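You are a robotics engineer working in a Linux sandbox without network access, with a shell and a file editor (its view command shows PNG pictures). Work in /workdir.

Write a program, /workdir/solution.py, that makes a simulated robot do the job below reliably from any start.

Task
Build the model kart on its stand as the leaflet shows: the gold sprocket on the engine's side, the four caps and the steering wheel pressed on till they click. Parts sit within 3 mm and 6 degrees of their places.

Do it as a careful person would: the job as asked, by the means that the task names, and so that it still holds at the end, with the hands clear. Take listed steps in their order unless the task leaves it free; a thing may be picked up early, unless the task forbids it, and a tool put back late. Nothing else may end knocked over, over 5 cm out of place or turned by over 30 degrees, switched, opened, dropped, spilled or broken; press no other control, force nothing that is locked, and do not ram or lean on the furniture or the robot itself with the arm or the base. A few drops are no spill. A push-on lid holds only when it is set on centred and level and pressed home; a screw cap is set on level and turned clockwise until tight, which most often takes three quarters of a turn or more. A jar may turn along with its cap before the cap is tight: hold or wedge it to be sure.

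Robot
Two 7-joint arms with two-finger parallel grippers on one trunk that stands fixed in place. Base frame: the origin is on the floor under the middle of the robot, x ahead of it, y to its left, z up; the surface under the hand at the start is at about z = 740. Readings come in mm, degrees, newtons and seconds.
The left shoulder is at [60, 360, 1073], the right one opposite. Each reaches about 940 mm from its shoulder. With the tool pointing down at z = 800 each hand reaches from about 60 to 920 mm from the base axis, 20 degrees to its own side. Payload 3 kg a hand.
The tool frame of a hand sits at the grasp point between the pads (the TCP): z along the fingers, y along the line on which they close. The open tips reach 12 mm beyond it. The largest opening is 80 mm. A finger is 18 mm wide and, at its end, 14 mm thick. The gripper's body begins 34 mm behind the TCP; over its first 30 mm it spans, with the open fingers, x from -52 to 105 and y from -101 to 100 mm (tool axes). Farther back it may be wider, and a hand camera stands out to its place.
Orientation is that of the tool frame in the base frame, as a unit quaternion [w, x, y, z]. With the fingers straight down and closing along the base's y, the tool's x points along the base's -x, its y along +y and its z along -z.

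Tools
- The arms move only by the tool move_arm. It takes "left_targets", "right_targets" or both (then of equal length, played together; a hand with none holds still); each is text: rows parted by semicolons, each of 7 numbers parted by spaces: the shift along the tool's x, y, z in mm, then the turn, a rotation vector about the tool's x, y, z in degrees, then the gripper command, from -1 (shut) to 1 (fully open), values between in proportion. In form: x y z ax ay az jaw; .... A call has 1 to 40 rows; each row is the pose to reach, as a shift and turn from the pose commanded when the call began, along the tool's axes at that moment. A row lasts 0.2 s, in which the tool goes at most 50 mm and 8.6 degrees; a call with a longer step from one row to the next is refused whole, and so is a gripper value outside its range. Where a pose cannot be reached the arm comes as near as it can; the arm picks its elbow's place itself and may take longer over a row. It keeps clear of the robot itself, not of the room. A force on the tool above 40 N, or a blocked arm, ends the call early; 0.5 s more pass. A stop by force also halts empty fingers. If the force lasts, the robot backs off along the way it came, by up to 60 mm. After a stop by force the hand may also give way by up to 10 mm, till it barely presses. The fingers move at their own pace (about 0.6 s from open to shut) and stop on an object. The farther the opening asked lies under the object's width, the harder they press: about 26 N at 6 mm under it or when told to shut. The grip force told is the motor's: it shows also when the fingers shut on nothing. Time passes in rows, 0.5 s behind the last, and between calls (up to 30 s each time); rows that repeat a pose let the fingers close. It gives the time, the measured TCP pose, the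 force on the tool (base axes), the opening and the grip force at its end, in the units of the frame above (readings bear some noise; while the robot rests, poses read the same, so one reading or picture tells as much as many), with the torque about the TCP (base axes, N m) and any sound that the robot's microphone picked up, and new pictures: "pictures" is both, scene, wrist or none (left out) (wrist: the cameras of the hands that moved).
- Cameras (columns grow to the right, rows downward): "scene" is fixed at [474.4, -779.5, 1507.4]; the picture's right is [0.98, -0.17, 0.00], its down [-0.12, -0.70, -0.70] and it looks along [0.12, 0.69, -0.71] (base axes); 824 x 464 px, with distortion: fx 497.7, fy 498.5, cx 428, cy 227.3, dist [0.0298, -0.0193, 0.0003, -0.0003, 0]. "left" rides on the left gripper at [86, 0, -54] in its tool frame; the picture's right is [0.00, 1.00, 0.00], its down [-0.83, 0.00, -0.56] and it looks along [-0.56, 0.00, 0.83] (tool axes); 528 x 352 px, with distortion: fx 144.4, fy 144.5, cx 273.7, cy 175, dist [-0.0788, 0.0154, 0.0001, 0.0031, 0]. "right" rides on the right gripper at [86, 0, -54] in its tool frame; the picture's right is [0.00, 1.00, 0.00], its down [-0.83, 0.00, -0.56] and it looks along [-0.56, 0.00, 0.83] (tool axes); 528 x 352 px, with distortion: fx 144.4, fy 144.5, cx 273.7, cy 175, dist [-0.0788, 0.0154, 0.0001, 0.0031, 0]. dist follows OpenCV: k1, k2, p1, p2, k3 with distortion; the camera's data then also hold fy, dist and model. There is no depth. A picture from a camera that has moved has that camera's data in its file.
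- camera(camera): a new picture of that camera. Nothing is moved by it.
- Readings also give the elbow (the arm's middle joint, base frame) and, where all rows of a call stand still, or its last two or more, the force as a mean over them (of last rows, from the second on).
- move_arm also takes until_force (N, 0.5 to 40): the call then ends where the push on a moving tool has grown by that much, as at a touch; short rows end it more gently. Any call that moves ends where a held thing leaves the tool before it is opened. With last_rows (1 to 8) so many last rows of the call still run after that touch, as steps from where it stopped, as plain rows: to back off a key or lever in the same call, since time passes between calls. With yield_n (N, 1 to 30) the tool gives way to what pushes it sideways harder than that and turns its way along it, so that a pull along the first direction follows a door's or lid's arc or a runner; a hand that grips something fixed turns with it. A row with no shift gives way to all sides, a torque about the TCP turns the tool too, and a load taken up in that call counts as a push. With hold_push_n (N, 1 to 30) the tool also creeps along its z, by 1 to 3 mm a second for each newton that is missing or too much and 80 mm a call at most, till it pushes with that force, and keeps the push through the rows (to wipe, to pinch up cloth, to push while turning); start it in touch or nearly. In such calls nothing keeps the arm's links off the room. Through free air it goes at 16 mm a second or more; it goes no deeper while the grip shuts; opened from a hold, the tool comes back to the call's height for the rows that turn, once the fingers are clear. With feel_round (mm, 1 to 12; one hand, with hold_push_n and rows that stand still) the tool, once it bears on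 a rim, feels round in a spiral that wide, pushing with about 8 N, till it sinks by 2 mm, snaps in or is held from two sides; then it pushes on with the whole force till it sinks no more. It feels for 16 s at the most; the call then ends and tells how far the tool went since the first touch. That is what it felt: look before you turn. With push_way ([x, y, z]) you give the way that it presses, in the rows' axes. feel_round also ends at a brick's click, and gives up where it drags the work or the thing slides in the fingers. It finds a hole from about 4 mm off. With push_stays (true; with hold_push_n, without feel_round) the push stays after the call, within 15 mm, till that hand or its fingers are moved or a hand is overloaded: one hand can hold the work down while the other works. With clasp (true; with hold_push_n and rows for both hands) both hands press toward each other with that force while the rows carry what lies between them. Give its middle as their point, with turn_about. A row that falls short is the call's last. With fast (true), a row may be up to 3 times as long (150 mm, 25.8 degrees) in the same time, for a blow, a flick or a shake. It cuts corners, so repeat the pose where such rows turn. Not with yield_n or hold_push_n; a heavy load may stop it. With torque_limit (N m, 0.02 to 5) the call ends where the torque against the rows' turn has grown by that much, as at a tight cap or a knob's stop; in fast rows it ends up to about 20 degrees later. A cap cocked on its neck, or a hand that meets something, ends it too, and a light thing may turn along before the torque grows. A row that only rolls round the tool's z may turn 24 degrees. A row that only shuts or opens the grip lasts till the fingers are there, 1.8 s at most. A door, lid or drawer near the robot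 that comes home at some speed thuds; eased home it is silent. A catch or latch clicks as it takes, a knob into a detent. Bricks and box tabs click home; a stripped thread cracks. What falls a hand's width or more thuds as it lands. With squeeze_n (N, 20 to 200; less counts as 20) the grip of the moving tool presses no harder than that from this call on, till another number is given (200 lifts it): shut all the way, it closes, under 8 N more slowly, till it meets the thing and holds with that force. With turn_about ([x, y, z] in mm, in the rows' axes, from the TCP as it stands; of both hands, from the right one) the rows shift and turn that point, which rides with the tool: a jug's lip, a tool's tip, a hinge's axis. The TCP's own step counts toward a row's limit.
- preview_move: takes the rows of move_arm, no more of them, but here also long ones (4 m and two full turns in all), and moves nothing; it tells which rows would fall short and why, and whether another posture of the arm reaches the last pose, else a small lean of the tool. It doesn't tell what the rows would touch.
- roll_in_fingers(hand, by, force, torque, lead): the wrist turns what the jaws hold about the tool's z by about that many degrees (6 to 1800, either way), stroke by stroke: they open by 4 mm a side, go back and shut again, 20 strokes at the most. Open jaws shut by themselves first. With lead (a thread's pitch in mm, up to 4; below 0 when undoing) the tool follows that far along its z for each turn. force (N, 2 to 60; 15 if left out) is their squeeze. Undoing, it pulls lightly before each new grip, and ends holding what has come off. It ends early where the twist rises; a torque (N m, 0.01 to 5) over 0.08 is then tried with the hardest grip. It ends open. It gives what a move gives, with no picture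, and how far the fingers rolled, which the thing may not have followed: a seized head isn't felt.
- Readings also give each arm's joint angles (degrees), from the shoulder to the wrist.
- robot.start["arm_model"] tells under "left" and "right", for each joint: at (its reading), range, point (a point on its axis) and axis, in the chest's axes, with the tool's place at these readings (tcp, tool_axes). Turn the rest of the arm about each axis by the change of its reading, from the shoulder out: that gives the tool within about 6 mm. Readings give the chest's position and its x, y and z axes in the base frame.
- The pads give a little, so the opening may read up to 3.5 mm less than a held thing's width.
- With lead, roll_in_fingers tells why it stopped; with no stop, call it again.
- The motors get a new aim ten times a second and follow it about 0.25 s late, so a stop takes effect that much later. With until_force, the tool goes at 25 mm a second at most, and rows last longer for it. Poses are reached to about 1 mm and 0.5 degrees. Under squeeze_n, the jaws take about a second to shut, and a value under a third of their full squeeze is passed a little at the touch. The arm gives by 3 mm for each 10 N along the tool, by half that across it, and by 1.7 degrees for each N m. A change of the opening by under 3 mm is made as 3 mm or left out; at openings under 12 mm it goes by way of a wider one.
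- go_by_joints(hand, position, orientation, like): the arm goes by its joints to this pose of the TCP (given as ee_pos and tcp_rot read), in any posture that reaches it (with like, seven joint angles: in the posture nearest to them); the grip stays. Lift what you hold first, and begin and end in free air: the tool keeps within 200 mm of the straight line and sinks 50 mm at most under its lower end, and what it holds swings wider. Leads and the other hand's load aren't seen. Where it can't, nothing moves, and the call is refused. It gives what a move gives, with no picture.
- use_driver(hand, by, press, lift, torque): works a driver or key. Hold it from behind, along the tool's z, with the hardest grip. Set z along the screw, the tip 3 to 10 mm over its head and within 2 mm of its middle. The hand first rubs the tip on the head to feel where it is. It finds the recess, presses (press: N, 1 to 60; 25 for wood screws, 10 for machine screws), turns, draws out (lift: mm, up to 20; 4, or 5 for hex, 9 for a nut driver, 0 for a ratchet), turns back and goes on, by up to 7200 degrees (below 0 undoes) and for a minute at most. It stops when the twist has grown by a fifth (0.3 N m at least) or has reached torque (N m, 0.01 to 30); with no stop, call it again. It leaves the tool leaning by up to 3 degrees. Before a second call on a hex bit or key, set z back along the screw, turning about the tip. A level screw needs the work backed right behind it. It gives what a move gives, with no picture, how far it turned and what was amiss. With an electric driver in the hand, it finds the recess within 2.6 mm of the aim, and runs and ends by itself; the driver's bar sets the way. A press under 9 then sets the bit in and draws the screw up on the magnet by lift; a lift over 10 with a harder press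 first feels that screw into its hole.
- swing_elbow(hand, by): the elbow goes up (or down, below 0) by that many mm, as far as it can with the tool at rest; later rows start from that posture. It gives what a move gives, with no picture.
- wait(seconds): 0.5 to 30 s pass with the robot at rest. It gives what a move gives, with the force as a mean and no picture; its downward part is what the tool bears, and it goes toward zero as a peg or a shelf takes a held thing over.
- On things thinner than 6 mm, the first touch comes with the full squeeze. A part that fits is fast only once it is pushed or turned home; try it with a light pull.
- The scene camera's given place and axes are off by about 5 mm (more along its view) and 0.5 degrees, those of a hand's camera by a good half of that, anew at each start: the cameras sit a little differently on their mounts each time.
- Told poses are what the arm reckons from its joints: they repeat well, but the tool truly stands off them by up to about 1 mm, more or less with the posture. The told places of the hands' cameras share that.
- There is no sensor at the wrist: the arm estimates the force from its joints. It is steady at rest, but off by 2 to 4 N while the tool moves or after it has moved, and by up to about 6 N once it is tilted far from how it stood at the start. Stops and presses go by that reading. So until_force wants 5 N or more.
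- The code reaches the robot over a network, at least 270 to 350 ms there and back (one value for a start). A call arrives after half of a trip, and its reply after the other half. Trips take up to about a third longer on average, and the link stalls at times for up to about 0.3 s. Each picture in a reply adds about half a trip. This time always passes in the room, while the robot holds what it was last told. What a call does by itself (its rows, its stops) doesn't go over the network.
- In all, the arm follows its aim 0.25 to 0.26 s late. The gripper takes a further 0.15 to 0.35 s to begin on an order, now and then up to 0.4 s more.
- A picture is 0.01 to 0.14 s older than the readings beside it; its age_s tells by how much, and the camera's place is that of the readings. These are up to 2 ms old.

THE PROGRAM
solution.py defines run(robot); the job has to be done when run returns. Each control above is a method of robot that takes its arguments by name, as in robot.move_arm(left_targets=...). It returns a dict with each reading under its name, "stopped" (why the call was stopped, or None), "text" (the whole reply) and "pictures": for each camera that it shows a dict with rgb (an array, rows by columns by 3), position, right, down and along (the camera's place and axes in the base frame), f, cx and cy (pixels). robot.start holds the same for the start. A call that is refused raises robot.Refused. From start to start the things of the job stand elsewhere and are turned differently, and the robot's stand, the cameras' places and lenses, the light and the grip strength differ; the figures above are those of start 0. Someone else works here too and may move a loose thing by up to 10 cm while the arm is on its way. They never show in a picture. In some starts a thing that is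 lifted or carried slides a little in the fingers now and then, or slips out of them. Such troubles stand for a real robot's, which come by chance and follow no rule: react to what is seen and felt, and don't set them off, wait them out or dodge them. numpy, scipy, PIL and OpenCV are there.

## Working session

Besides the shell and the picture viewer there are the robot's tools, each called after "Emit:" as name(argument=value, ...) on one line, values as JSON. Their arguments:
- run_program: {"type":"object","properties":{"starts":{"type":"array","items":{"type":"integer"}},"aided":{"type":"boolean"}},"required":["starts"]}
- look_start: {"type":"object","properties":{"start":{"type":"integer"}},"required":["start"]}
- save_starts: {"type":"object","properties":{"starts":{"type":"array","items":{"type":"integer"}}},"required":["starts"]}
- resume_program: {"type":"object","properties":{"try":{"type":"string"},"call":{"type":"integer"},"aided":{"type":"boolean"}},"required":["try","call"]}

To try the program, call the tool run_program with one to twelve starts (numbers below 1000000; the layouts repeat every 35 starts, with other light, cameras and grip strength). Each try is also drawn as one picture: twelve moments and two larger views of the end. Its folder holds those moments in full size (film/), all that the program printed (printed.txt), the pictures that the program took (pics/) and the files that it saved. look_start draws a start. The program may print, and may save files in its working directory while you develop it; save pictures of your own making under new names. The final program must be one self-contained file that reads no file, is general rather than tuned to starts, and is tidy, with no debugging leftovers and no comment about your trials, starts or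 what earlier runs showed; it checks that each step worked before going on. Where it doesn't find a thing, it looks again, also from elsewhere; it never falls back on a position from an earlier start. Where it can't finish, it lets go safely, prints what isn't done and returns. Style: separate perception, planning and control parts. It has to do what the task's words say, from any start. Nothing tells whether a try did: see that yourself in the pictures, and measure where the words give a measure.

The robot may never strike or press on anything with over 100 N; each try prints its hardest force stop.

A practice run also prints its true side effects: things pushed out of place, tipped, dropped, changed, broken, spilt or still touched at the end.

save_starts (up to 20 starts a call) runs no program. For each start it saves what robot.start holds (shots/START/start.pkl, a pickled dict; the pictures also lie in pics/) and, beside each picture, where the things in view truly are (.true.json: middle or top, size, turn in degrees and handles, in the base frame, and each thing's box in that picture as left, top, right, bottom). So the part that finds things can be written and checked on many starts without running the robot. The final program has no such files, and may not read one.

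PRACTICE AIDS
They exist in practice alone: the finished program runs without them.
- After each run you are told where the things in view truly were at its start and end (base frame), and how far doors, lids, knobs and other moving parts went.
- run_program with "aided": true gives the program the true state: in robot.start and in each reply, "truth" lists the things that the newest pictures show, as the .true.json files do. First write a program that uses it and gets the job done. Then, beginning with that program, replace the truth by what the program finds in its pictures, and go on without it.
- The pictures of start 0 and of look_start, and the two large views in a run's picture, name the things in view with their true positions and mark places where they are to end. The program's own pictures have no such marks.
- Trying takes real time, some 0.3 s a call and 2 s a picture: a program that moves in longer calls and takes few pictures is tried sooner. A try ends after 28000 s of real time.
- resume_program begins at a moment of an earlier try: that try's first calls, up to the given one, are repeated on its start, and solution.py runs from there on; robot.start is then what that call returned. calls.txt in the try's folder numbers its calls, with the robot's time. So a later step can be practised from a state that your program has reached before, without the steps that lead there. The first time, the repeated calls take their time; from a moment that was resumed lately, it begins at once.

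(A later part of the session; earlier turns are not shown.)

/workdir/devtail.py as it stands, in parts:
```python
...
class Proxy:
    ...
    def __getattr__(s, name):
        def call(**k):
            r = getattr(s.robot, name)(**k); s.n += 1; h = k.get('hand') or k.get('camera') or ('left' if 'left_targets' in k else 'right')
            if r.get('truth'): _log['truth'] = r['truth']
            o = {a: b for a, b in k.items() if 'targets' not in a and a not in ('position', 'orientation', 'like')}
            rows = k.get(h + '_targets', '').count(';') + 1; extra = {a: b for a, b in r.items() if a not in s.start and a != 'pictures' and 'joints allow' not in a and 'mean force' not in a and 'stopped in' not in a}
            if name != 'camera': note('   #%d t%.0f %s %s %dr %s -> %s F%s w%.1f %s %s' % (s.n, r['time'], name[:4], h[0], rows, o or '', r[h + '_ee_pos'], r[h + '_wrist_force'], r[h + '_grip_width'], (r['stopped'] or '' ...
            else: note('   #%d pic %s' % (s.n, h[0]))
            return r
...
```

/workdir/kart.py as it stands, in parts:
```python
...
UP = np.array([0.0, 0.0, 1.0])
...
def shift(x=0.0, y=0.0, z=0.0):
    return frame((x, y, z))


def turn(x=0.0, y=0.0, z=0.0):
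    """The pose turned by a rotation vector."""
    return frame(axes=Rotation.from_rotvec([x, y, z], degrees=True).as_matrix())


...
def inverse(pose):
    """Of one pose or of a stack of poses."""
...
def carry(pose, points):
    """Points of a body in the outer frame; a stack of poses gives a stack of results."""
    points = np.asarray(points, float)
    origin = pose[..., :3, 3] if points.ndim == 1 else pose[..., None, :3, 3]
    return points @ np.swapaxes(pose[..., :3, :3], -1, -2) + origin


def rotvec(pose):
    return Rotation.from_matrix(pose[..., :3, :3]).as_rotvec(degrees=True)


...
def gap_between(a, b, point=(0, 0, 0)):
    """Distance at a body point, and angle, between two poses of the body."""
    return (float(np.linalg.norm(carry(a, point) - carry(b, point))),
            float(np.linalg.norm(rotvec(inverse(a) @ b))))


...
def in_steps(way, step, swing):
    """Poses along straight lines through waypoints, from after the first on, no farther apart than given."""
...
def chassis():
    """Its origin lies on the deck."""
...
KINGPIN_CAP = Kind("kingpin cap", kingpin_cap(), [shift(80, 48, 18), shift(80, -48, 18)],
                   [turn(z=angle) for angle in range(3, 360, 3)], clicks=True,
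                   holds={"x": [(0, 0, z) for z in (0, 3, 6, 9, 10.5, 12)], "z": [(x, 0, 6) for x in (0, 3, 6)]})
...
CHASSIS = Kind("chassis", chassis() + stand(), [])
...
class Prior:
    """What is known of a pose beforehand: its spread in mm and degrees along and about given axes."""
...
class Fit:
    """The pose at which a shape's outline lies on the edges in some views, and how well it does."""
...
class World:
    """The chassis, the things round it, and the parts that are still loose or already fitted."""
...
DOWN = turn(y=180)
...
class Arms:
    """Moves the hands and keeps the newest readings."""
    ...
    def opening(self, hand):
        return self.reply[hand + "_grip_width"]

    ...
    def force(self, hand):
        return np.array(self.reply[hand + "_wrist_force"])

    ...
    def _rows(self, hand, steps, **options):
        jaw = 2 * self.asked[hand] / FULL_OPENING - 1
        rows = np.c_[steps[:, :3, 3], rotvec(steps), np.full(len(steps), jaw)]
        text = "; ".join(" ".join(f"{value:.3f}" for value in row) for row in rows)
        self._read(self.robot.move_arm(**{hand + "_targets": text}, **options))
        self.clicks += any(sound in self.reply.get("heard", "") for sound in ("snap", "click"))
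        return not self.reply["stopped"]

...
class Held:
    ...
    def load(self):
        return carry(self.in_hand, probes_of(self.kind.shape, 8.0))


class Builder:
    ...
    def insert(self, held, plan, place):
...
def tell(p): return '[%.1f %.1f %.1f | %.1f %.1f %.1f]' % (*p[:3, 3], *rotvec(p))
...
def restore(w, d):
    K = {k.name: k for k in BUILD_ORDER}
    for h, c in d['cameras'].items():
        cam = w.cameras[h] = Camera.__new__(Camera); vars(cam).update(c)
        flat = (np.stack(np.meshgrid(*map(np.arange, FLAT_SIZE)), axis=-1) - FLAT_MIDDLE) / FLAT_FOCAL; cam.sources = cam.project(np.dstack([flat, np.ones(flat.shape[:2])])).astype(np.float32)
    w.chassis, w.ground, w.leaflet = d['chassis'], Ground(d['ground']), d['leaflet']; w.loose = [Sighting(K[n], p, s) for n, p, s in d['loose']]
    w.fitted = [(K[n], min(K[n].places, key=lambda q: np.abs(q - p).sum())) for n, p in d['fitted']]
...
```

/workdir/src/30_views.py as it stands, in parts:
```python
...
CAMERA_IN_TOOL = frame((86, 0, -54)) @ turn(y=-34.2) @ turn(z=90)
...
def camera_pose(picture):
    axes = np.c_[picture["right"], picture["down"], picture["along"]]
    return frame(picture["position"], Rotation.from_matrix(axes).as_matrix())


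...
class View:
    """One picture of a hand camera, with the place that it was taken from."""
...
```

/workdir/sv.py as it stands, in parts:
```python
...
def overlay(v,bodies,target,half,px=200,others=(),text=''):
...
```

```bash
cd /workdir && sed -i "s/and 'stopped in' not in a}/and 'stopped in' not in a and 'stops so' not in a}/" devtail.py && ls runs/014_start37 | head -12 | tr '\n' ' '; sed -n '60,64p' runs/014_start37/calls.txt | cut -c1-330; grep -n "#133 \|#132 \|#131 " runs/014_start37/log.txt | cut -c1-250; cat src/10_geometry.py | grep -n "^def \|^class " | tr '\n' ';'
```

```text
calls.txt film film.png log.txt pics printed.txt solution.py state137.pkl state162.pkl state183.pkl state205.pkl state228.pkl 60 128.5 s move_arm
61 129.9 s move_arm
62 131.0 s move_arm
63 131.3 s camera
64 133.6 s move_arm
222:   #131 t260 move l 3r {'until_force': 7.0} -> [653.0, 115.0, 806.6] F[0.8, 0.0, -0.2] w29.5  
224:   #132 t263 move l 16r {'until_force': 7.0} -> [651.9, 115.1, 801.4] F[-0.1, 0.2, -0.3] w29.5 row 9 (left hand): TOUCH; the commanded pose now lies on the row's lin 
226:   #133 t266 move l 19r {'until_force': 28} -> [651.4, 115.3, 798.0] F[-2.5, 2.4, 1.4] w29.5 row 14 (left hand): the force on the tool passed its limit at 40 N (th {'heard': 'snap', 'stops so far': '1, the hardest at 40 N'}
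24:def unit(v):;29:def dot(a, b):;33:def frame(origin=(0, 0, 0), axes=None):;41:def shift(x=0.0, y=0.0, z=0.0):;45:def turn(x=0.0, y=0.0, z=0.0):;50:def turns_about(vectors, pivots=(0, 0, 0), shifts=0.0):;59:def inverse(pose):;68:def carry(pose, points):;75:def rotvec(pose):;79:def tilt_of(pose):;83:def nudged(pose, step, pivot):;88:def gap_between(a, b, point=(0, 0, 0)):;94:def blend(a, b, share):;99:class Piece:;109:def span(extent):;113:def box(colour, x, y, z, rounding=0.0):;119:def rod(colour, axis, profile, at=(0, 0, 0), sides=24):;127:def prism(colour, axis, extent, outline, rounding=0.0):;135:def mirrored(axis, *pieces):;140:class Shape:;248:def in_steps(way, step, swing):;
```

```bash
cd /workdir && cat sv.py | cut -c1-260; ls runs/014_start38/pics | sed -n '1,400p' | tail -130 | head -8; ls runs/014_start38/pics | wc -l; sed -n '/^class Camera/,/^def /p' src/30_views.py | head -120
```

```text
import pickle,glob
from kart import *
from devlib import sheet
def loadsv(s):
    d=pickle.load(open(sorted(glob.glob('/workdir/runs/*_start%d/survey.pkl'%s))[-1],'rb'))
    for c in d['shots']: c['rgb']=cv2.imdecode(c['rgb'],1)
    return d
import time
from devlib import virt
TN={'rear axle':'kart rear axle','front wheel':'kart front wheel','seat':'kart seat','radiator':'kart radiator','engine':'kart engine','fuel tank':'kart fuel tank','silencer':'kart silencer','rear bumper':'kart rear bumper','steering wheel':'kart steering whee
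def cdict(v):
    R=v.pose[:3,:3]; c=v.camera; return dict(rgb=np.clip(v.image,0,255).astype(np.uint8),position=v.eye,right=R[:,0],down=R[:,1],along=R[:,2],f=c.focal[0],fy=c.focal[1],cx=c.middle[0],cy=c.middle[1],dist=c.dist)
def overlay(v,bodies,target,half,px=200,others=(),text=''):
    im,pr=virt(cdict(v),target,half,px,1.3,.75)
    for i,(sh,W) in enumerate(bodies):
        o=Outline(v,sh,W,[b for j,b in enumerate(bodies) if j!=i]+list(others)+v.fingers,1500)
        if len(o.own_points):
            for u in pr(carry(W,o.own_points)):
                x,y=int(round(u[0])),int(round(u[1]))
                if 0<=x<px-1 and 0<=y<px-1: im[y,x]=(0,255,255) if i%2==0 else (255,0,255)
    cv2.putText(im,text,(2,12),0,.42,(255,255,255)); return im
def truths(d):
    T={}
    for tr in d['truth']:
        for t in tr: T[t['name'],round(t['centre'][0]),round(t['centre'][1])]=t
    return list(T.values())
def versus(p,T):
    c=[t for t in T if t['name']==TN.get(p.kind.name,p.kind.name)]
    if not c: return None
    t=min(c,key=lambda t:np.linalg.norm(t['centre']-p.centre)); tw=p.pose@p.kind.symmetries[:2]
    dy=min(abs((np.degrees(np.arctan2(q[1,0],q[0,0]))-t['yaw']+180)%360-180) for q in tw) if p.kind is not KINGPIN_CAP and t['tilt']<50 else 0
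    return np.linalg.norm(t['centre']-p.centre),dy,(min(abs(tilt_of(q)-t['tilt']) for q in tw) if p.kind is not AXLE else 0),t
def setup(s):
    d=loadsv(s); W=World(); V=W.set_up({h:[(c,c['width']) for c in d['shots'] if c['cam']==h] for h in HANDS},np.array([*d['mat'],750.]),dict.fromkeys(HANDS,CAMERA_IN_TOOL)); return d,W,V
KIND={k.name:k for k in BUILD_ORDER}
def quick(s):
    d=loadsv(s); r=pickle.load(open('/workdir/v/r%d.pkl'%s,'rb')); W=World(); V=[]
    for h in HANDS:
        P=[c for c in d['shots'] if c['cam']==h]; W.cameras[h]=cam=Camera(P,CAMERA_IN_TOOL); cam.offset=r['off'][h]; V+=[View(cam,c,c['width']) for c in P]
    W.chassis=r['chassis']; W.ground=Ground(W.chassis); W.leaflet=r['leaflet']; return d,W,V,r
405_left.json
405_left.png
407_left.json
407_left.png
410_left.json
410_left.png
415_left.json
415_left.png
398
class Camera(Lens):
    """A hand camera: its lens, its white balance, and how it sits off its told place."""

    def __init__(self, pictures, in_tool):
        super().__init__(pictures[0])
        self.in_tool = in_tool
        colours = np.array([cv2.blur(picture["rgb"], (3, 3))[:LAST_CLEAR_ROW:3, ::3] for picture in pictures], float)
        self.gain = (MAT_RGB / np.median(colours[greenish(colours)], axis=0)).astype(np.float32)
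        self.last_column = pictures[0]["rgb"].shape[1] - 1
        self.offset = np.zeros(6)
        flat = (np.stack(np.meshgrid(*map(np.arange, FLAT_SIZE)), axis=-1) - FLAT_MIDDLE) / FLAT_FOCAL
        self.sources = self.project(np.dstack([flat, np.ones(flat.shape[:2])])).astype(np.float32)

    @property
    def mount(self):
        return frame(self.offset[:3]) @ turn(*self.offset[3:])

    def holds(self, pixels, margin=3):
        return ((pixels[..., 0] > margin) & (pixels[..., 0] < self.last_column - margin)
                & (pixels[..., 1] > margin) & (pixels[..., 1] < LAST_CLEAR_ROW))


def sample(image, pixels):
```

```bash
cd /workdir && sed -n '/^def sample/,$p' src/30_views.py; cat runs/014_start38/pics/303_right.json | tr -d ' \n' | cut -c1-500; ls runs/014_start38/*.pkl | tr '\n' ' ' | sed 's/runs.014_start38.//g'
```

```text
def sample(image, pixels):
    """Bilinear samples of an image at a two-dimensional array of pixels."""
    if pixels.size == 0:
        return np.zeros((*pixels.shape[:2], 3), np.float32)
    pixels = pixels.astype(np.float32)
    return cv2.remap(image, pixels[..., 0], pixels[..., 1], cv2.INTER_LINEAR, borderMode=cv2.BORDER_REPLICATE)


class View:
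    """One picture of a hand camera, with the place that it was taken from."""

    def __init__(self, camera, picture, opening):
        self.camera, self.told = camera, camera_pose(picture)
        self.tool = self.told @ inverse(camera.in_tool)
        self.fingers = fingers(self.tool, opening)
        self.image = cv2.GaussianBlur(picture["rgb"].astype(np.float32), (0, 0), 0.6) * camera.gain
        self.remount()

    def remount(self):
        self.pose = self.told @ self.camera.mount
        self.eye = self.pose[:3, 3]
        lens = np.c_[np.diag([FLAT_FOCAL, FLAT_FOCAL, 0])[:, :2], [*FLAT_MIDDLE, 1]]
        self.flat = lens @ inverse(self.pose)[:3]

    def project(self, points):
        return self.camera.project((points - self.eye) @ self.pose[:3, :3])

    def flat_tones(self):
        """The tones of the picture with its distortion taken out, and with the fingers blanked."""
        tones = tones_of(sample(self.image, self.camera.sources))
        tones[~self.camera.holds(self.camera.sources, 1)] = UNSEEN
        tones[[0, -1]] = tones[:, [0, -1]] = UNSEEN
        for shape, pose in self.fingers:
            self.blank(tones, shape, pose, 2.0)
        return tones

    def blank(self, tones, shape, pose, margin):
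        """Marks the flat tones that a body covers as unseen."""
        flat = self.flat @ pose
        for number, piece in enumerate(shape.pieces):
            spots = piece.core @ flat[:, :3].T + flat[:, 3]
            if spots[:, 2].min() < 20:
                spots = shape.edges[shape.edges[:, 13] == number, :3] @ flat[:, :3].T + flat[:, 3]
                spots = spots[spots[:, 2] > 20]
            if len(spots):
                hull = cv2.convexHull(np.rint(spots[:, :2] / spots[:, 2:]).astype(np.int32))
                rim = (piece.rounding + margin) * FLAT_FOCAL / spots[:, 2].mean()
                cv2.fillConvexPoly(tones, hull, UNSEEN)
                cv2.polylines(tones, [hull], True, UNSEEN, max(1, round(2 * rim)))


def mat_middle(pictures):
    """Where the green mat lies, roughly, from pictures of any cameras; None if it doesn't show."""
    grid = np.stack(np.meshgrid(np.arange(100.0, 1200, 10), np.arange(-900.0, 900, 10),
                                TABLE_GUESS + MAT_OVER_TABLE), axis=-1)[:, :, 0]
    green = np.zeros(grid.shape[:2], bool)
    for picture in pictures:
        local = carry(inverse(camera_pose(picture)), grid.reshape(-1, 3)).reshape(grid.shape)
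        pixels = Lens(picture).project(local)
        inside = (unit(local)[..., 2] > 0.45) & np.all((pixels > 0) & (pixels < picture["rgb"].shape[1::-1]), axis=-1)
        green |= inside & greenish(sample(cv2.GaussianBlur(picture["rgb"], (0, 0), 1), pixels))
    patches, count = ndimage.label(ndimage.binary_opening(ndimage.binary_closing(green, iterations=2), iterations=2))
    if count == 0:
        return None
    mat = grid[patches == np.argmax(np.bincount(patches.ravel())[1:]) + 1]
    return (mat.min(0) + mat.max(0)) / 2


{"position":[534.1,-180.3,862.9],"right":[-0.9997,0.0102,-0.0214],"down":[-0.0045,0.8081,0.589],"along":[0.0233,0.589,-0.8079],"f":144.4,"cx":273.7,"cy":175.0,"fy":144.5,"dist":[-0.0788,0.0154,0.0001,0.0031,0],"model":"radial","age_s":0.028}
state173.pkl state195.pkl state217.pkl state241.pkl state266.pkl state288.pkl state311.pkl state334.pkl state356.pkl state381.pkl state404.pkl state431.pkl state454.pkl state477.pkl state499.pkl state50.pkl state523.pkl state549.pkl state572.pkl state595.pkl 
```

```bash
cd /workdir && export OMP_NUM_THREADS=1 OPENBLAS_NUM_THREADS=1 && cat > rv.py <<'E'
from sv import *
import json,re
def world_at(run,n):
    ns=[int(re.findall(r'state(\d+)',f)[0]) for f in glob.glob('runs/%s/state*.pkl'%run)]
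    d=pickle.load(open('runs/%s/state%d.pkl'%(run,max(k for k in ns if k<=n)),'rb')); W=World(); restore(W,d); W.d=d; return W
def view_at(run,W,n,opening=None):
    f=glob.glob('runs/%s/pics/%03d_*.json'%(run,n))[0]; c=json.load(open(f)); c['rgb']=cv2.imread(f[:-4]+'png')[...,::-1].copy(); h=f.split('_')[-1][:-5]
    if opening is None:
        L=open('runs/%s/log.txt'%run).read(); L=L[:L.index('#%d pic'%n)]; opening=float(re.findall(r'#\d+ t\d+ \w+ %s .* w([\d.]+) '%h[0],L)[-1])
    return View(W.cameras[h],c,opening)
def save(ims,name,cols=4):
    while len(ims)%cols: ims.append(np.zeros_like(ims[0]))
    cv2.imwrite('v/'+name,np.vstack([np.hstack(ims[i:i+cols]) for i in range(0,len(ims),cols)])[...,::-1])
E
cat > t.py <<'E'
from rv import *
run='014_start38'; W=world_at(run,303); v=view_at(run,W,303)
cap=shift(548.3,-94.9,804-6.15)
fitted=[(k.shape,W.chassis@p) for k,p in W.fitted]
ch=Fit(CHASSIS.shape, Prior(W.chassis, (2, 2, 0.8, 0.25, 0.25, 0.6)), [v], fitted+[(KINGPIN_CAP.shape,cap)], (6, 4, 2.5, 1.5), most=1200).pose
print(tell(inverse(W.chassis)@ch), carry(ch,[80,-48,18]),carry(W.chassis,[80,-48,18]))
t=carry(ch,[80,-48,22])
ims=[overlay(v,[],t,28,420),overlay(v,[(CHASSIS.shape,ch),(KINGPIN_CAP.shape,cap)],t,28,420,fitted)]
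v2=view_at(run,W,310); ims.append(overlay(v2,[(CHASSIS.shape,ch)],t,45,420,fitted))
save(ims,'a.png',3)
E
python3 t.py; grep -n "def virt" -A12 devlib.py | head -20
```

```text
[-0.4 2.0 -0.4 | -0.1 0.3 -0.0] [548.76782313 -95.52710955 785.0570181 ] [546.76596536 -95.89225364 785.79094828]
55:def virt(c,target,half,px=420,gain=1.25,gamma=0.8):
56-    """re-aimed pinhole crop of picture c round target; returns image, projector"""
57-    p,R=campose(c); a=np.array(target,float)-p; d=np.linalg.norm(a); a/=d
58-    r=np.cross(a,[0,0,1.]); 
59-    if np.linalg.norm(r)<0.2: r=-R[:,0]-a*(a@-R[:,0])
60-    r/=np.linalg.norm(r); dn=np.cross(a,r); f=px/2/half*d
61-    u,v=np.meshgrid(np.arange(px)-px/2+.5,np.arange(px)-px/2+.5)
62-    P=p+(a*f+u.reshape(-1,1)*r+v.reshape(-1,1)*dn)
63-    uv=np.clip(proj(c,P),-1e4,1e4).astype(np.float32).reshape(px,px,2)
64-    im=cv2.remap(c['rgb'],uv[...,0],uv[...,1],cv2.INTER_LANCZOS4)
65-    im=np.clip(255*(im/255.*gain)**gamma,0,255).astype(np.uint8)[:,:,::-1].copy()
66-    def pr(X):
67-        X=np.atleast_2d(X)-p; return np.c_[X@r/(X@a)*f+px/2-.5,X@dn/(X@a)*f+px/2-.5]
```

View /workdir/v/a.png

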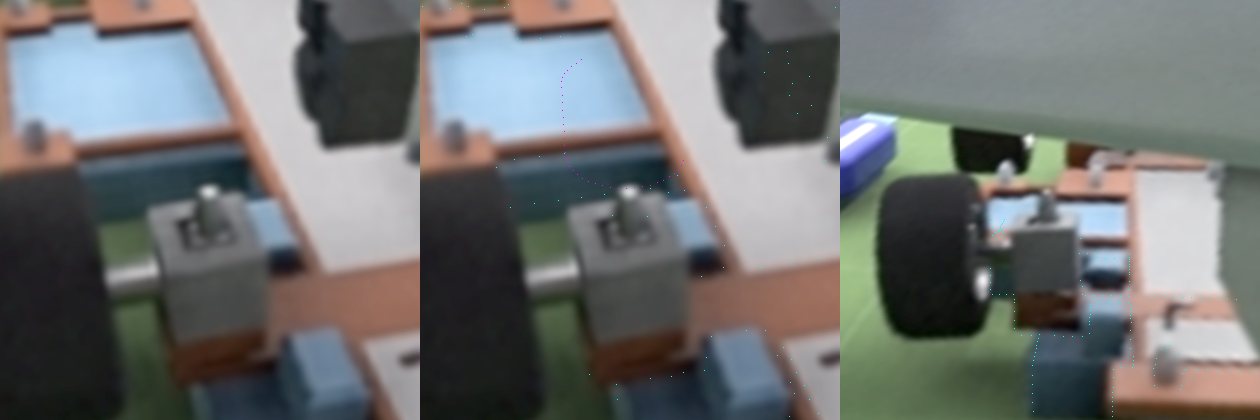

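```bash
cd /workdir && ls runs/014_start38/pics/*.json | sed 's/.*pics.//; s/.json//' | sed -n '1,8p;96,112p' | tr '\n' ' '; echo; grep -o '#[0-9]* pic .' runs/014_start38/log.txt | sed -n '1,5p;93,109p' | tr '\n' ' '; sed -i 's/\[\.\.\.,::-1\])$/)/' rv.py; tail -2 rv.py
```

```text
000_left 000_right 000_scene 004_left 006_left 008_left 011_left 013_left 258_right 264_right 267_right 269_right 276_right 279_right 281_right 283_right 285_right 288_right 293_right 296_right 303_right 306_right 308_right 310_right 315_right 
#3 pic l #5 pic l #7 pic l #9 pic l #11 pic l #224 pic r #229 pic r #232 pic r #234 pic r #240 pic r #243 pic r #245 pic r #247 pic r #249 pic r #251 pic r #256 pic r #259 pic r #265 pic r #268 pic r #270 pic r #272 pic r #277 pic r     while len(ims)%cols: ims.append(np.zeros_like(ims[0]))
    cv2.imwrite('v/'+name,np.vstack([np.hstack(ims[i:i+cols]) for i in range(0,len(ims),cols)]))
```

```bash
cd /workdir && export OMP_NUM_THREADS=1 OPENBLAS_NUM_THREADS=1 && grep -c ' pic ' runs/014_start38/log.txt && python3 - <<'E'
import re
s=open('rv.py').read()
s=s.replace("f=glob.glob('runs/%s/pics/%03d_*.json'%(run,n))[0];","k=re.findall(r'#(\\d+) pic',open('runs/%s/log.txt'%run).read()).index(str(n)); f=[g for g in sorted(glob.glob('runs/%s/pics/*.json'%run),key=lambda g:int(g.split('/')[-1].split('_')[0])) if '/000_' not in g][k];")
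open('rv.py','w').write(s)
E
python3 t.py
```

```text
196
[-1.1 1.6 -0.8 | -0.3 0.0 0.1] [548.59453726 -94.86409663 785.22430078] [546.76596536 -95.89225364 785.79094828]
```

View /workdir/v/a.png

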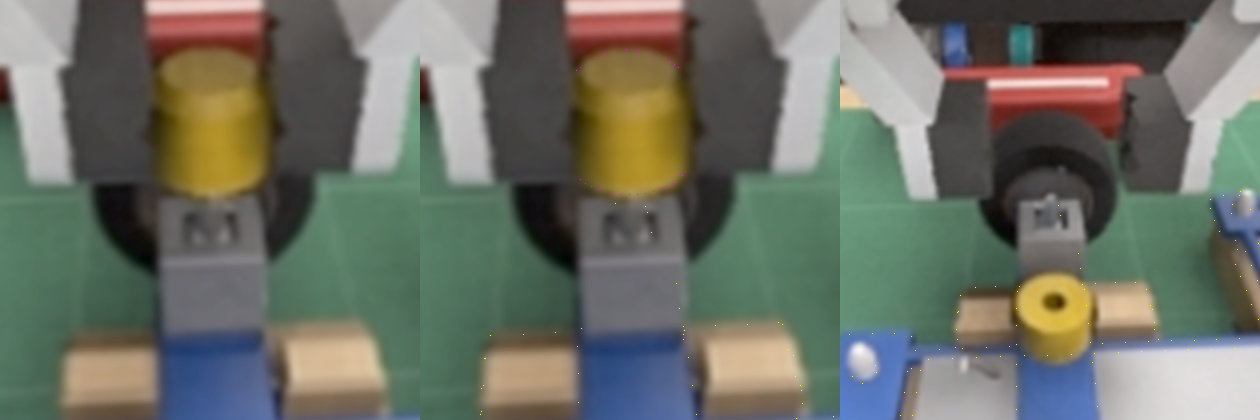

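```bash
cd /workdir && cp solution.py v/sol014.py && cat > exp1.py <<'E'
import sys; sys.path.insert(0,'/workdir')
from kart import *
import pickle
def run(robot):
    t=robot.start['time']; f=open('log.txt','w')
    def P(r,h): return Arms._pose0(r,h)
    def rows(steps,jaw): return "; ".join(" ".join("%.3f"%v for v in (*s[:3,3],*rotvec(s),jaw)) for s in steps)
    def rep(tag,r,h): print(tag,'t%.1f'%r['time'],r[h+'_ee_pos'],r[h+'_wrist_force'],r[h+'_grip_width'],(r['stopped'] or '')[:150],{k:v for k,v in r.items() if k not in robot.start and 'allow' not in k and k not in('pictures','text')},file=f,flush=True)
    if t<1:
        h='left'; cmd=P(robot.start,h); rng=np.random.default_rng(0)
        def go(goal,step,rest,tag,**k):
            nonlocal cmd
            poses=np.array(in_steps([cmd,goal],step,7.5)+[goal]*rest)
            r=robot.move_arm(left_targets=rows(inverse(cmd)@poses,1),**k); cmd=goal; out=[]
            for i in range(3):
                out.append(np.round(P(r,h)[:3,3]-cmd[:3,3],1).tolist()+[round(float(gap_between(P(r,h),cmd)[1]),1)])
                if i<2: r=robot.wait(seconds=0.5)
            print(tag,*out,file=f,flush=True)
        for i in range(5):
            g=shift(rng.uniform(500,750),rng.uniform(0,300),900)@turn(z=rng.uniform(-90,90))@DOWN
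            go(g,42,1,'fast'); go(shift(z=-15)@g,4,2,'down',until_force=7)
            go(shift(1.2,-0.8,-17)@g,4,2,'small',until_force=7); go(shift(1.2,-0.8,-29)@g,1,2,'slow',until_force=7)
            go(shift(0,0,-29)@g,4,2,'small',until_force=7)
        return
    h='left' if t<200 else 'right'; jaw=-1; r=robot.start; rep('start',r,h); down=(P(r,h)[:3,:3].T@-UP).tolist()
    still=lambda n: {h+'_targets':rows([np.eye(4)]*n,jaw)}
    if t<200 or t>400:
        r=robot.move_arm(**still(3),hold_push_n=8,feel_round=3,push_way=down); rep('feel',r,h)
        r=robot.wait(seconds=0.5); rep('wait',r,h)
        r=robot.move_arm(**{h+'_targets':rows([shift(*np.array(down)*k) for k in range(1,12)],jaw)},until_force=7); rep('down',r,h)
    if t>200:
        for n in (20,26,30):
            r=robot.move_arm(**still(12),hold_push_n=n,push_way=down); rep('hold%d'%n,r,h)
            if r.get('heard'): break
        r=robot.wait(seconds=0.5); rep('wait',r,h)
        r=robot.move_arm(**{h+'_targets':rows([shift(*np.array(down)*k) for k in range(1,16)],jaw)},until_force=36); rep('press36',r,h)
E
cp exp1.py solution.py
```

```text
(no output)
```

Emit:
run_program(starts=[0])

```text
start 0: the program ran to its end; ended at 130 s after 75 calls; force stops 0; side effects: none; picture: runs/015_start0/film.png
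truly, at the start (base frame, mm): kart rear axle middle [743.0, 235.0, 770.0], turned -90.0 degrees; kart front wheel middle [829.0, -199.0, 768.0], turned 125.0 degrees; side pod middle [556.0, 118.0, 761.0], turned -90.0 degrees; kart front wheel middle [826.0, -88.0, 768.0], turned -103.0 degrees; side pod middle [555.0, -58.0, 761.0], turned -90.0 degrees; kart seat middle [848.0, 308.0, 779.0], turned -4.0 degrees; kart engine middle [732.0, 312.0, 772.0], turned -149.0 degrees; kart radiator middle [613.0, 359.0, 775.0], turned 28.0 degrees; kart silencer middle [659.0, 326.0, 766.0], turned 0.0 degrees; steering column middle [760.0, -245.0, 776.0], turned 88.0 degrees; kart fuel tank middle [811.0, -265.0, 766.0], turned -90.0 degrees; number panel middle [632.0, -301.0, 777.0], turned -146.0 degrees; nose cone middle [657.0, -405.0, 759.0], turned 27.0 degrees; kart rear bumper middle [745.0, 415.0, 764.0], turned -90.0 degrees; axle cap middle [521.0, 19.0, 753.0], turned 146.0 degrees; kingpin cap middle [724.0, -175.0, 756.0], turned 73.0 degrees
truly, at the end (base frame, mm): kart rear axle middle [743.0, 235.0, 770.0], turned -90.0 degrees; kart front wheel middle [829.0, -199.0, 768.0], turned 125.0 degrees; side pod middle [556.0, 118.0, 761.0], turned -90.0 degrees; kart front wheel middle [826.0, -88.0, 768.0], turned -103.0 degrees; side pod middle [555.0, -58.0, 761.0], turned -90.0 degrees; kart seat middle [848.0, 308.0, 779.0], turned -4.0 degrees; kart engine middle [732.0, 312.0, 772.0], turned -149.0 degrees; kart radiator middle [613.0, 359.0, 775.0], turned 28.0 degrees; kart silencer middle [659.0, 326.0, 766.0], turned 0.0 degrees; steering column middle [760.0, -245.0, 776.0], turned 88.0 degrees; kart fuel tank middle [811.0, -265.0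, 766.0], turned -90.0 degrees; number panel middle [632.0, -301.0, 777.0], turned -146.0 degrees; nose cone middle [657.0, -405.0, 759.0], turned 27.0 degrees; kart rear bumper middle [745.0, 415.0, 764.0], turned -90.0 degrees; axle cap middle [521.0, 19.0, 753.0], turned 146.0 degrees; kingpin cap middle [724.0, -175.0, 756.0], turned 73.0 degrees
```

Emit:
resume_program(try="014_start37", call=69)

```text
start 37: the program ran to its end; ended at 162 s after 3 calls; force stops 0; side effects: km axle is still touched; picture: runs/016_start37/film.png
truly, at the start (base frame, mm): kart rear axle middle [743.0, 235.0, 770.0], turned -90.0 degrees; kart front wheel middle [801.0, -143.0, 768.0], turned 14.0 degrees; side pod middle [516.0, 330.0, 753.0], turned -95.0 degrees; kart front wheel middle [743.0, -180.0, 768.0], turned 2.0 degrees; side pod middle [555.0, -58.0, 761.0], turned -90.0 degrees; kart seat middle [893.0, 304.0, 770.0], turned -168.0 degrees; kart engine middle [720.0, 323.0, 772.0], turned 12.0 degrees; kart radiator middle [812.0, 368.0, 775.0], turned -91.0 degrees; kart silencer middle [690.0, 479.0, 748.0], turned -104.0 degrees; steering column middle [700.0, -248.0, 776.0], turned -26.0 degrees; kart fuel tank middle [792.0, -285.0, 766.0], turned -137.0 degrees; number panel middle [820.0, -58.0, 777.0], turned 75.0 degrees; nose cone middle [683.0, -403.0, 758.0], turned 57.0 degrees; kart rear bumper middle [569.0, 458.0, 763.0], turned 7.0 degrees; axle cap middle [515.0, 166.0, 747.0], turned -132.0 degrees; kingpin cap middle [652.0, -307.0, 756.0], turned -147.0 degrees
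truly, at the end (base frame, mm): kart rear axle middle [696.0, 115.0, 781.0], turned -90.0 degrees; kart front wheel middle [801.0, -143.0, 768.0], turned 14.0 degrees; side pod middle [516.0, 330.0, 753.0], turned -95.0 degrees; kart front wheel middle [743.0, -180.0, 768.0], turned 2.0 degrees; side pod middle [555.0, -58.0, 761.0], turned -90.0 degrees; kart seat middle [893.0, 304.0, 770.0], turned -168.0 degrees; kart engine middle [720.0, 323.0, 772.0], turned 12.0 degrees; kart radiator middle [812.0, 368.0, 775.0], turned -91.0 degrees; kart silencer middle [690.0, 479.0, 748.0], turned -104.0 degrees; steering column middle [700.0, -248.0, 776.0], turned -26.0 degrees; kart fuel tank middle [792.0, -285.0, 766.0], turned -137.0 degrees; number panel middle [820.0, -58.0, 777.0], turned 75.0 degrees; nose cone middle [682.0, -403.0, 758.0], turned 57.0 degrees; kart rear bumper middle [569.0, 458.0, 763.0], turned 7.0 degrees; axle cap middle [515.0, 166.0, 747.0], turned -132.0 degrees; kingpin cap middle [652.0, -307.0, 756.0], turned -147.0 degrees
```

Emit:
resume_program(try="014_start42", call=135)

```text
start 42: the program ran to its end; ended at 287 s after 3 calls; force stops 1, the hardest at 41 N; side effects: km bearing1 is still touched; picture: runs/017_start42/film.png
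truly, at the start (base frame, mm): kart rear axle middle [693.0, 185.0, 770.0], turned -90.0 degrees; kart front wheel middle [775.0, -265.0, 768.0], turned -145.0 degrees; side pod middle [464.0, 215.0, 753.0], turned -82.0 degrees; kart front wheel middle [689.0, -250.0, 768.0], turned -158.0 degrees; side pod middle [505.0, -108.0, 761.0], turned -90.0 degrees; kart seat middle [838.0, 288.0, 769.0], turned 25.0 degrees; kart engine middle [662.0, 325.0, 772.0], turned -160.0 degrees; kart radiator middle [770.0, 397.0, 775.0], turned 175.0 degrees; kart silencer middle [666.0, 417.0, 756.0], turned 126.0 degrees; steering column middle [691.0, -348.0, 776.0], turned -161.0 degrees; kart fuel tank middle [615.0, -341.0, 766.0], turned 121.0 degrees; number panel middle [608.0, -284.0, 777.0], turned -23.0 degrees; nose cone middle [628.0, -464.0, 757.0], turned 14.0 degrees; kart rear bumper middle [595.0, 352.0, 764.0], turned -2.0 degrees; axle cap middle [483.0, 394.0, 756.0], turned -18.0 degrees; kingpin cap middle [733.0, -139.0, 756.0], turned -121.0 degrees
truly, at the end (base frame, mm): kart rear axle middle [645.0, 65.0, 781.0], turned -90.0 degrees; kart front wheel middle [775.0, -265.0, 768.0], turned -145.0 degrees; side pod middle [464.0, 215.0, 753.0], turned -82.0 degrees; kart front wheel middle [689.0, -250.0, 768.0], turned -158.0 degrees; side pod middle [506.0, -108.0, 761.0], turned -90.0 degrees; kart seat middle [838.0, 288.0, 769.0], turned 25.0 degrees; kart engine middle [663.0, 325.0, 772.0], turned -160.0 degrees; kart radiator middle [770.0, 397.0, 775.0], turned 175.0 degrees; kart silencer middle [666.0, 417.0, 756.0], turned 126.0 degrees; steering column middle [691.0, -348.0, 776.0], turned -161.0 degrees; kart fuel tank middle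 [615.0, -341.0, 766.0], turned 121.0 degrees; number panel middle [608.0, -284.0, 777.0], turned -23.0 degrees; nose cone middle [628.0, -464.0, 757.0], turned 14.0 degrees; kart rear bumper middle [595.0, 352.0, 764.0], turned -2.0 degrees; axle cap middle [692.0, 65.0, 792.0], turned -91.0 degrees; kingpin cap middle [733.0, -139.0, 756.0], turned -121.0 degrees
```

Emit:
resume_program(try="014_start38", call=306)

```text
start 38: the program ran to its end; ended at 604 s after 6 calls; force stops 1, the hardest at 40 N; side effects: km stub0 is still touched; km pin1 is still touched; picture: runs/018_start38/film.png
truly, at the start (base frame, mm): kart rear axle middle [643.0, 185.0, 770.0], turned -90.0 degrees; kart front wheel middle [691.0, -338.0, 768.0], turned -10.0 degrees; side pod middle [456.0, 68.0, 761.0], turned -90.0 degrees; kart front wheel middle [716.0, -140.0, 768.0], turned 170.0 degrees; side pod middle [455.0, -108.0, 761.0], turned -90.0 degrees; kart seat middle [727.0, 119.0, 779.0], turned 168.0 degrees; kart engine middle [604.0, 316.0, 772.0], turned -12.0 degrees; kart radiator middle [460.0, 298.0, 775.0], turned -56.0 degrees; kart silencer middle [527.0, 415.0, 756.0], turned -86.0 degrees; steering column middle [628.0, -327.0, 776.0], turned 100.0 degrees; kart fuel tank middle [737.0, -303.0, 766.0], turned -91.0 degrees; number panel middle [661.0, -200.0, 777.0], turned 139.0 degrees; nose cone middle [521.0, -433.0, 761.0], turned 165.0 degrees; kart rear bumper middle [645.0, 365.0, 764.0], turned -90.0 degrees; axle cap middle [517.0, 257.0, 756.0], turned -119.0 degrees; kingpin cap middle [611.0, -220.0, 756.0], turned 150.0 degrees
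truly, at the end (base frame, mm): kart rear axle middle [595.0, 65.0, 781.0], turned -90.0 degrees; kart front wheel middle [533.0, -96.0, 779.0], turned 90.0 degrees; side pod middle [456.0, 68.0, 761.0], turned -90.0 degrees; kart front wheel middle [656.0, -96.0, 779.0], turned -90.0 degrees; side pod middle [456.0, -108.0, 761.0], turned -90.0 degrees; kart seat middle [727.0, 119.0, 779.0], turned 168.0 degrees; kart engine middle [604.0, 316.0, 772.0], turned -12.0 degrees; kart radiator middle [460.0, 298.0, 775.0], turned -56.0 degrees; kart silencer middle [527.0, 415.0, 756.0], turned -86.0 degrees; steering column middle [628.0, -327.0, 776.0], turned 100.0 degrees; kart fuel tank middle [737.0, -303.0, 766.0], turned -91.0 degrees; number panel middle [661.0, -200.0, 777.0], turned 139.0 degrees; nose cone middle [521.0, -433.0, 761.0], turned 165.0 degrees; kart rear bumper middle [645.0, 365.0, 764.0], turned -90.0 degrees; axle cap middle [641.0, 65.0, 792.0], turned 89.0 degrees; kingpin cap middle [643.0, -96.0, 793.0], turned 91.0 degrees
```

```bash
cd /workdir && cp v/sol014.py solution.py; cat runs/015_start0/log.txt | tr -d ' '; for r in 016_start37 017_start42 018_start38; do echo $r; cut -c1-420 runs/$r/log.txt; done
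```

```text
fast[0.7,-0.3,0.0,0.2][0.6,-0.0,0.2,0.2][0.6,0.1,0.2,0.2]
down[0.6,0.1,-0.2,0.2][0.6,0.1,-0.1,0.2][0.6,0.1,-0.1,0.2]
small[0.3,0.3,0.3,0.2][0.3,0.3,0.2,0.2][0.3,0.3,0.3,0.2]
slow[0.1,0.4,0.4,0.2][0.1,0.4,0.5,0.2][0.1,0.4,0.5,0.2]
small[0.8,0.7,0.6,0.2][0.8,0.7,0.6,0.2][0.8,0.7,0.6,0.2]
fast[0.4,0.2,-0.1,0.2][0.4,0.0,-0.1,0.1][0.4,0.0,-0.1,0.1]
down[0.2,0.1,0.0,0.1][0.2,0.1,0.1,0.1][0.2,0.1,0.1,0.1]
small[0.1,-0.1,0.1,0.1][0.1,-0.1,0.1,0.1][0.1,-0.1,0.1,0.1]
slow[0.1,-0.1,0.3,0.1][0.1,-0.1,0.4,0.1][0.1,-0.1,0.4,0.1]
small[0.5,0.4,0.4,0.1][0.5,0.4,0.4,0.1][0.5,0.4,0.4,0.1]
fast[0.7,0.2,0.7,0.2][0.5,0.3,0.5,0.2][0.5,0.3,0.5,0.2]
down[0.4,0.1,0.3,0.2][0.3,0.1,0.2,0.2][0.3,0.1,0.2,0.2]
small[0.1,-0.2,0.3,0.2][0.1,-0.1,0.2,0.2][0.1,-0.1,0.2,0.2]
slow[0.2,-0.3,0.3,0.2][0.2,-0.3,0.4,0.2][0.2,-0.3,0.4,0.2]
small[0.3,0.3,0.3,0.2][0.3,0.3,0.3,0.2][0.3,0.2,0.3,0.2]
fast[-0.3,0.5,-0.2,0.2][-0.2,0.4,-0.2,0.3][-0.2,0.4,-0.2,0.3]
down[-0.2,0.5,-0.1,0.3][-0.1,0.5,-0.1,0.3][-0.2,0.5,-0.1,0.3]
small[-0.6,0.3,-0.1,0.3][-0.6,0.3,-0.1,0.3][-0.6,0.3,-0.1,0.3]
slow[0.2,0.1,0.0,0.3][0.2,0.1,0.0,0.3][0.2,0.1,0.0,0.3]
small[0.4,0.5,0.0,0.3][0.4,0.5,-0.1,0.3][0.4,0.5,-0.1,0.3]
fast[0.7,0.1,-0.4,0.3][0.8,0.1,-0.3,0.3][0.8,0.1,-0.4,0.3]
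down[0.6,0.1,0.1,0.3][0.7,0.1,0.3,0.3][0.7,0.1,0.3,0.3]
small[0.4,1.0,0.1,0.3][0.4,0.9,0.2,0.3][0.4,0.9,0.2,0.3]
slow[0.3,0.2,0.6,0.3][0.3,0.2,0.6,0.3][0.3,0.2,0.7,0.3]
small[0.6,0.5,0.5,0.3][0.6,0.5,0.5,0.3][0.6,0.5,0.5,0.3]
016_start37
start t142.4 [699.7, 115.3, 788.8] [1.3, 0.7, 0.7] 11.9 stopped in row 14 (left hand): the force on the tool changed by as much as was asked; the commanded pose now lies on the row's line, as far along as t {}
feel t158.4 [697.1, 116.5, 782.6] [0.7, 0.3, -0.4] 11.9 stopped in row 3 (left hand): it sank and bears again, or is held from two sides; the commanded pose is now the measured one {'left_mean force': [0.17, 0.5, 6.25], 'right_mean force': [1.74, 0.19, 1.59], 'the left tool went since the first touch': [-3.7, 1.2, -6.4], 'stopped in row 3 (left hand)': 'it sank and bears again, or is held from two sides; the commande
wait t159.7 [697.2, 116.5, 782.6] [0.4, 0.6, 0.1] 11.9  {'left_mean force': [0.21, 0.39, 0.18], 'right_mean force': [3.18, -0.96, 1.07]}
down t161.6 [697.6, 116.5, 782.6] [0.7, 0.3, 0.2] 11.9 stopped in row 5 (left hand): the force on the tool changed by as much as was asked; the commanded pose now lies on the row's line, as far along as th {'stopped in row 5 (left hand)': "the force on the tool changed by as much as was asked; the commanded pose now lies on the row's line, as far along as the tool got"}
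017_start42
start t279.1 [597.8, 65.6, 799.8] [0.5, -0.3, 1.8] 29.2 stopped in row 14 (right hand): the force on the tool changed by as much as was asked; the commanded pose now lies on the row's line, as far along as  {}
hold20 t282.3 [597.9, 65.4, 798.2] [-5.6, -8.5, 19.0] 29.6  {'left_mean force': [1.12, -1.8, 0.77], 'right_mean force': [-6.33, -7.54, 18.22], 'heard': 'snap'}
wait t283.7 [598.0, 65.5, 798.2] [-5.3, -8.3, 18.9] 29.6  {'left_mean force': [1.12, -1.78, 0.77], 'right_mean force': [-5.53, -8.4, 19.02]}
press36 t286.5 [598.4, 65.5, 798.2] [-1.3, -2.0, 4.1] 29.6 stopped in row 10 (right hand): the force on the tool passed its limit at 41 N (the readings are from after the stop); the commanded pose is now the m {'stops so far': '1, the hardest at 41 N', 'stopped in row 10 (right hand)': 'the force on the tool passed its limit at 41 N (the readings are from after the stop); the commanded pose is now the measured one'}
018_start38
start t588.6 [549.3, -95.4, 806.6] [-0.1, 1.4, 2.8] 13.9 stopped in row 7 (right hand): the force on the tool changed by as much as was asked; the commanded pose now lies on the row's line, as far along as t {}
feel t593.6 [546.1, -94.2, 800.8] [1.6, 0.3, 1.3] 13.9 stopped in row 3 (right hand): it sank and bears again, or is held from two sides; the commanded pose is now the measured one {'left_mean force': [-0.2, 0.55, -0.23], 'right_mean force': [0.72, 0.76, 7.85], 'the right tool went since the first touch': [-3.2, 1.1, -5.6], 'stopped in row 3 (right hand)': 'it sank and bears again, or is held from two sides; the comm
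wait t594.9 [546.1, -94.2, 800.8] [1.7, 0.5, 0.7] 13.9  {'left_mean force': [-0.28, 0.86, -0.21], 'right_mean force': [1.78, 0.45, 0.75]}
down t596.6 [546.3, -94.2, 800.8] [1.8, 0.0, 0.7] 13.9 stopped in row 4 (right hand): the force on the tool changed by as much as was asked; the commanded pose now lies on the row's line, as far along as t {'stopped in row 4 (right hand)': "the force on the tool changed by as much as was asked; the commanded pose now lies on the row's line, as far along as the tool got"}
hold20 t599.8 [546.8, -94.7, 798.7] [-3.8, -4.3, 20.6] 13.9  {'left_mean force': [-0.26, 0.76, -0.18], 'right_mean force': [-3.48, -3.07, 18.24], 'heard': 'snap'}
wait t601.1 [546.8, -94.6, 798.7] [-3.6, -4.3, 20.8] 13.9  {'left_mean force': [-0.25, 0.78, -0.18], 'right_mean force': [-3.75, -4.23, 20.77]}
press36 t603.8 [547.1, -95.1, 794.5] [0.6, 0.6, 0.9] 13.9 stopped in row 10 (right hand): the force on the tool passed its limit at 40 N (the readings are from after the stop); the commanded pose is now the m {'stops so far': '1, the hardest at 40 N', 'stopped in row 10 (right hand)': 'the force on the tool passed its limit at 40 N (the readings are from after the stop); the commanded pose is now the measured one'}
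```

```bash
cd /workdir; grep -E -B1 'settle' runs/014_start38/log.txt | grep -v '^--' | grep -v ' pic ' | head -0; python3 - <<'E'
import re
L=open('/workdir/runs/014_start38/log.txt').read().split('\n')
last=None;n=0
for l in L:
    if re.match(r'\s+#\d+ t',l): last=l
    if 'settle' in l and last:
        m=re.match(r'\s+#(\d+) t\d+ (\w+) (\w) (\d+)r (.*?)-> (\[.*?\])',last)
        if 50<int(m[1])<135: print(m[1],m[3],m[4],'slow' if 'until' in m[5] else '',m[6],l.split('settle')[1])
E
```

```text
52 l 8  [505.1, 434.1, 889.3]  [0.0 0.4 -0.3 | -0.0 -0.1 0.0] 0.05
54 l 6  [505.8, 304.8, 889.9]  [0.2 0.2 -0.0 | -0.0 0.0 0.1] 0.03
56 l 6  [505.8, 177.1, 890.1]  [0.2 0.2 -0.1 | -0.0 -0.1 0.1] 0.023
58 l 6  [506.8, 48.2, 890.3]  [0.3 0.2 -0.0 | -0.1 -0.1 0.1] 0.04
60 l 6  [660.8, 49.0, 889.1]  [0.1 -0.0 -0.1 | -0.1 -0.1 -0.1] 0.023
62 l 6  [661.0, 177.6, 890.4]  [0.1 -0.6 -0.1 | -0.1 -0.1 0.1] 0.023
64 l 6  [660.9, 305.7, 890.3]  [0.2 -0.0 -0.0 | -0.0 -0.0 0.0] 0.039
66 l 6  [660.8, 434.0, 889.2]  [0.1 -0.1 -0.3 | -0.1 -0.0 0.0] 0.033
68 l 27  [659.1, 434.1, 889.7]  [-1.0 0.1 -0.1 | -0.0 -0.0 0.0] 0.028
70 l 6  [659.9, 305.3, 890.2]  [-1.0 -0.4 -0.1 | 0.0 -0.1 0.0] 0.031
72 l 6  [659.6, 177.1, 889.2]  [-1.3 -0.1 0.1 | 0.0 -0.1 -0.0] 0.044
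74 l 6  [659.6, 47.8, 889.8]  [-1.1 -0.4 -0.3 | -0.1 -0.1 0.1] 0.053
77 r 8  [506.1, -466.0, 889.7]  [0.5 -0.1 -0.4 | 0.0 -0.1 0.0] 0.053
79 r 6  [506.1, -337.7, 890.4]  [0.3 0.1 -0.3 | 0.0 -0.1 0.0] 0.026
81 r 6  [504.9, -208.5, 889.8]  [0.4 0.3 0.1 | 0.0 -0.1 0.1] 0.052
83 r 6  [505.7, -80.1, 890.5]  [0.5 -0.4 0.0 | -0.1 -0.0 0.0] 0.032
85 r 6  [661.5, -80.0, 890.0]  [0.4 -0.0 -0.2 | 0.0 -0.1 0.1] 0.035
87 r 6  [660.7, -208.9, 889.6]  [0.5 -0.2 -0.1 | 0.1 -0.1 0.0] 0.025
89 r 6  [661.1, -337.0, 889.8]  [0.4 0.5 -0.1 | 0.1 -0.0 0.1] 0.038
91 r 6  [661.0, -466.4, 889.5]  [0.2 -0.1 0.0 | 0.0 0.0 0.0] 0.054
93 r 27  [659.1, -465.9, 890.0]  [1.4 -0.6 -0.1 | 0.1 -0.0 0.1] 0.022
95 r 6  [658.0, -337.5, 889.7]  [1.5 -0.4 -0.4 | 0.1 -0.1 0.1] 0.025
97 r 6  [656.6, -209.3, 889.2]  [1.7 -0.6 -0.2 | 0.1 -0.2 -0.0] 0.022
99 r 6  [656.7, -80.8, 890.1]  [1.6 -0.7 -0.4 | 0.1 0.0 0.1] 0.051
102 l 6  [445.3, 489.4, 889.9]  [0.1 -0.0 -0.3 | -0.1 -0.1 0.0] 0.042
104 l 6  [446.2, 360.0, 890.3]  [0.3 0.3 -0.2 | -0.1 -0.0 0.0] 0.035
106 l 6  [445.5, 231.5, 890.0]  [-0.0 0.4 0.0 | -0.0 0.0 0.0] 0.024
108 l 5  [445.2, 103.8, 889.4]  [0.2 -0.2 -0.1 | 0.0 -0.1 -0.0] 0.052
110 l 6  [601.0, 103.8, 889.1]  [0.4 -0.0 -0.5 | 0.1 -0.1 0.1] 0.041
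112 l 6  [601.1, 231.6, 890.2]  [0.3 0.1 -0.2 | -0.2 -0.0 0.0] 0.054
114 l 6  [601.2, 360.9, 889.3]  [0.5 0.1 -0.2 | -0.1 -0.0 0.0] 0.051
116 l 6  [600.4, 489.0, 889.4]  [0.0 -0.4 -0.1 | -0.1 -0.1 0.0] 0.041
118 l 22  [624.4, 428.4, 890.3]  [-0.6 -0.7 -0.1 | -0.1 -0.0 -0.1] 0.022
120 l 8  [600.0, 360.5, 889.6]  [-1.2 -0.3 -0.2 | -0.1 -0.0 0.0] 0.041
122 l 6  [599.3, 230.9, 889.7]  [-0.9 -0.4 -0.5 | -0.1 -0.1 0.0] 0.037
124 l 6  [600.2, 103.8, 889.6]  [-1.3 0.1 0.3 | -0.1 -0.0 0.0] 0.024
127 r 8  [445.7, -411.2, 890.1]  [0.4 0.2 -0.1 | 0.0 -0.0 0.1] 0.037
129 r 6  [446.9, -282.9, 889.7]  [0.4 0.0 -0.1 | 0.0 -0.0 0.1] 0.04
131 r 6  [446.6, -153.3, 889.6]  [0.5 -0.0 -0.4 | 0.0 -0.0 0.0] 0.047
133 r 5  [445.4, -25.4, 889.7]  [0.0 -0.1 -0.0 | -0.0 -0.1 -0.0] 0.047
```

```bash
cd /workdir && export OMP_NUM_THREADS=1 OPENBLAS_NUM_THREADS=1 && cat > t.py <<'E'
from rv import *
print(CAMERA_IN_TOOL[:3,3])
for s in (35,37,38,42):
    run='014_start%d'%s; L=open('runs/%s/log.txt'%run).read().split('\n')
    files=[g for g in sorted(glob.glob('runs/%s/pics/*.json'%run),key=lambda g:int(g.split('/')[-1].split('_')[0])) if '/000_' not in g]
    last={};k=0;D={'l':[],'r':[]}
    for l in L:
        m=re.match(r'\s+#(\d+) t\d+ (\w+) (\w) (\d+)r (.*?)-> (\[.*?\])',l)
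        if m: last[m[3]]=np.array(eval(m[6]))
        m=re.match(r'\s+#\d+ pic (\w)',l)
        if m:
            c=json.load(open(files[k])); k+=1; P=camera_pose(c); R=P[:3,:3]@CAMERA_IN_TOOL[:3,:3].T
            D[m[1]].append((R,P[:3,3]-last[m[1]]))
    for h in 'lr':
        A=np.vstack([np.c_[R,np.eye(3)[:,:2]] for R,_ in D[h]]); b=np.concatenate([d for _,d in D[h]]); x=np.linalg.lstsq(A,b,rcond=None)[0]
        print(s,h,len(D[h]),x.round(2),(b-A@x).reshape(-1,3).std(0).round(2))
E
python3 t.py
```

```text
[ 86.   0. -54.]
35 l 75 [ 86.19   0.   -54.34   0.59   0.27] [0.16 0.19 0.24]
35 r 80 [ 8.619e+01  2.000e-02 -5.496e+01 -3.600e-01 -7.300e-01] [0.22 0.26 0.24]
37 l 82 [ 86.18  -0.11 -54.48   0.63  -0.28] [0.18 0.2  0.23]
37 r 69 [ 8.625e+01 -6.000e-02 -5.498e+01 -7.800e-01 -4.400e-01] [0.18 0.23 0.25]
38 l 96 [ 8.620e+01  3.000e-02 -5.435e+01 -5.700e-01  1.200e-01] [0.18 0.25 0.22]
38 r 100 [ 8.617e+01  8.000e-02 -5.486e+01  6.500e-01  4.100e-01] [0.19 0.26 0.18]
42 l 119 [ 8.623e+01 -3.000e-02 -5.446e+01  1.700e-01 -7.500e-01] [0.19 0.23 0.2 ]
42 r 128 [ 8.617e+01 -3.000e-02 -5.505e+01 -8.700e-01  6.400e-01] [0.23 0.24 0.22]
```

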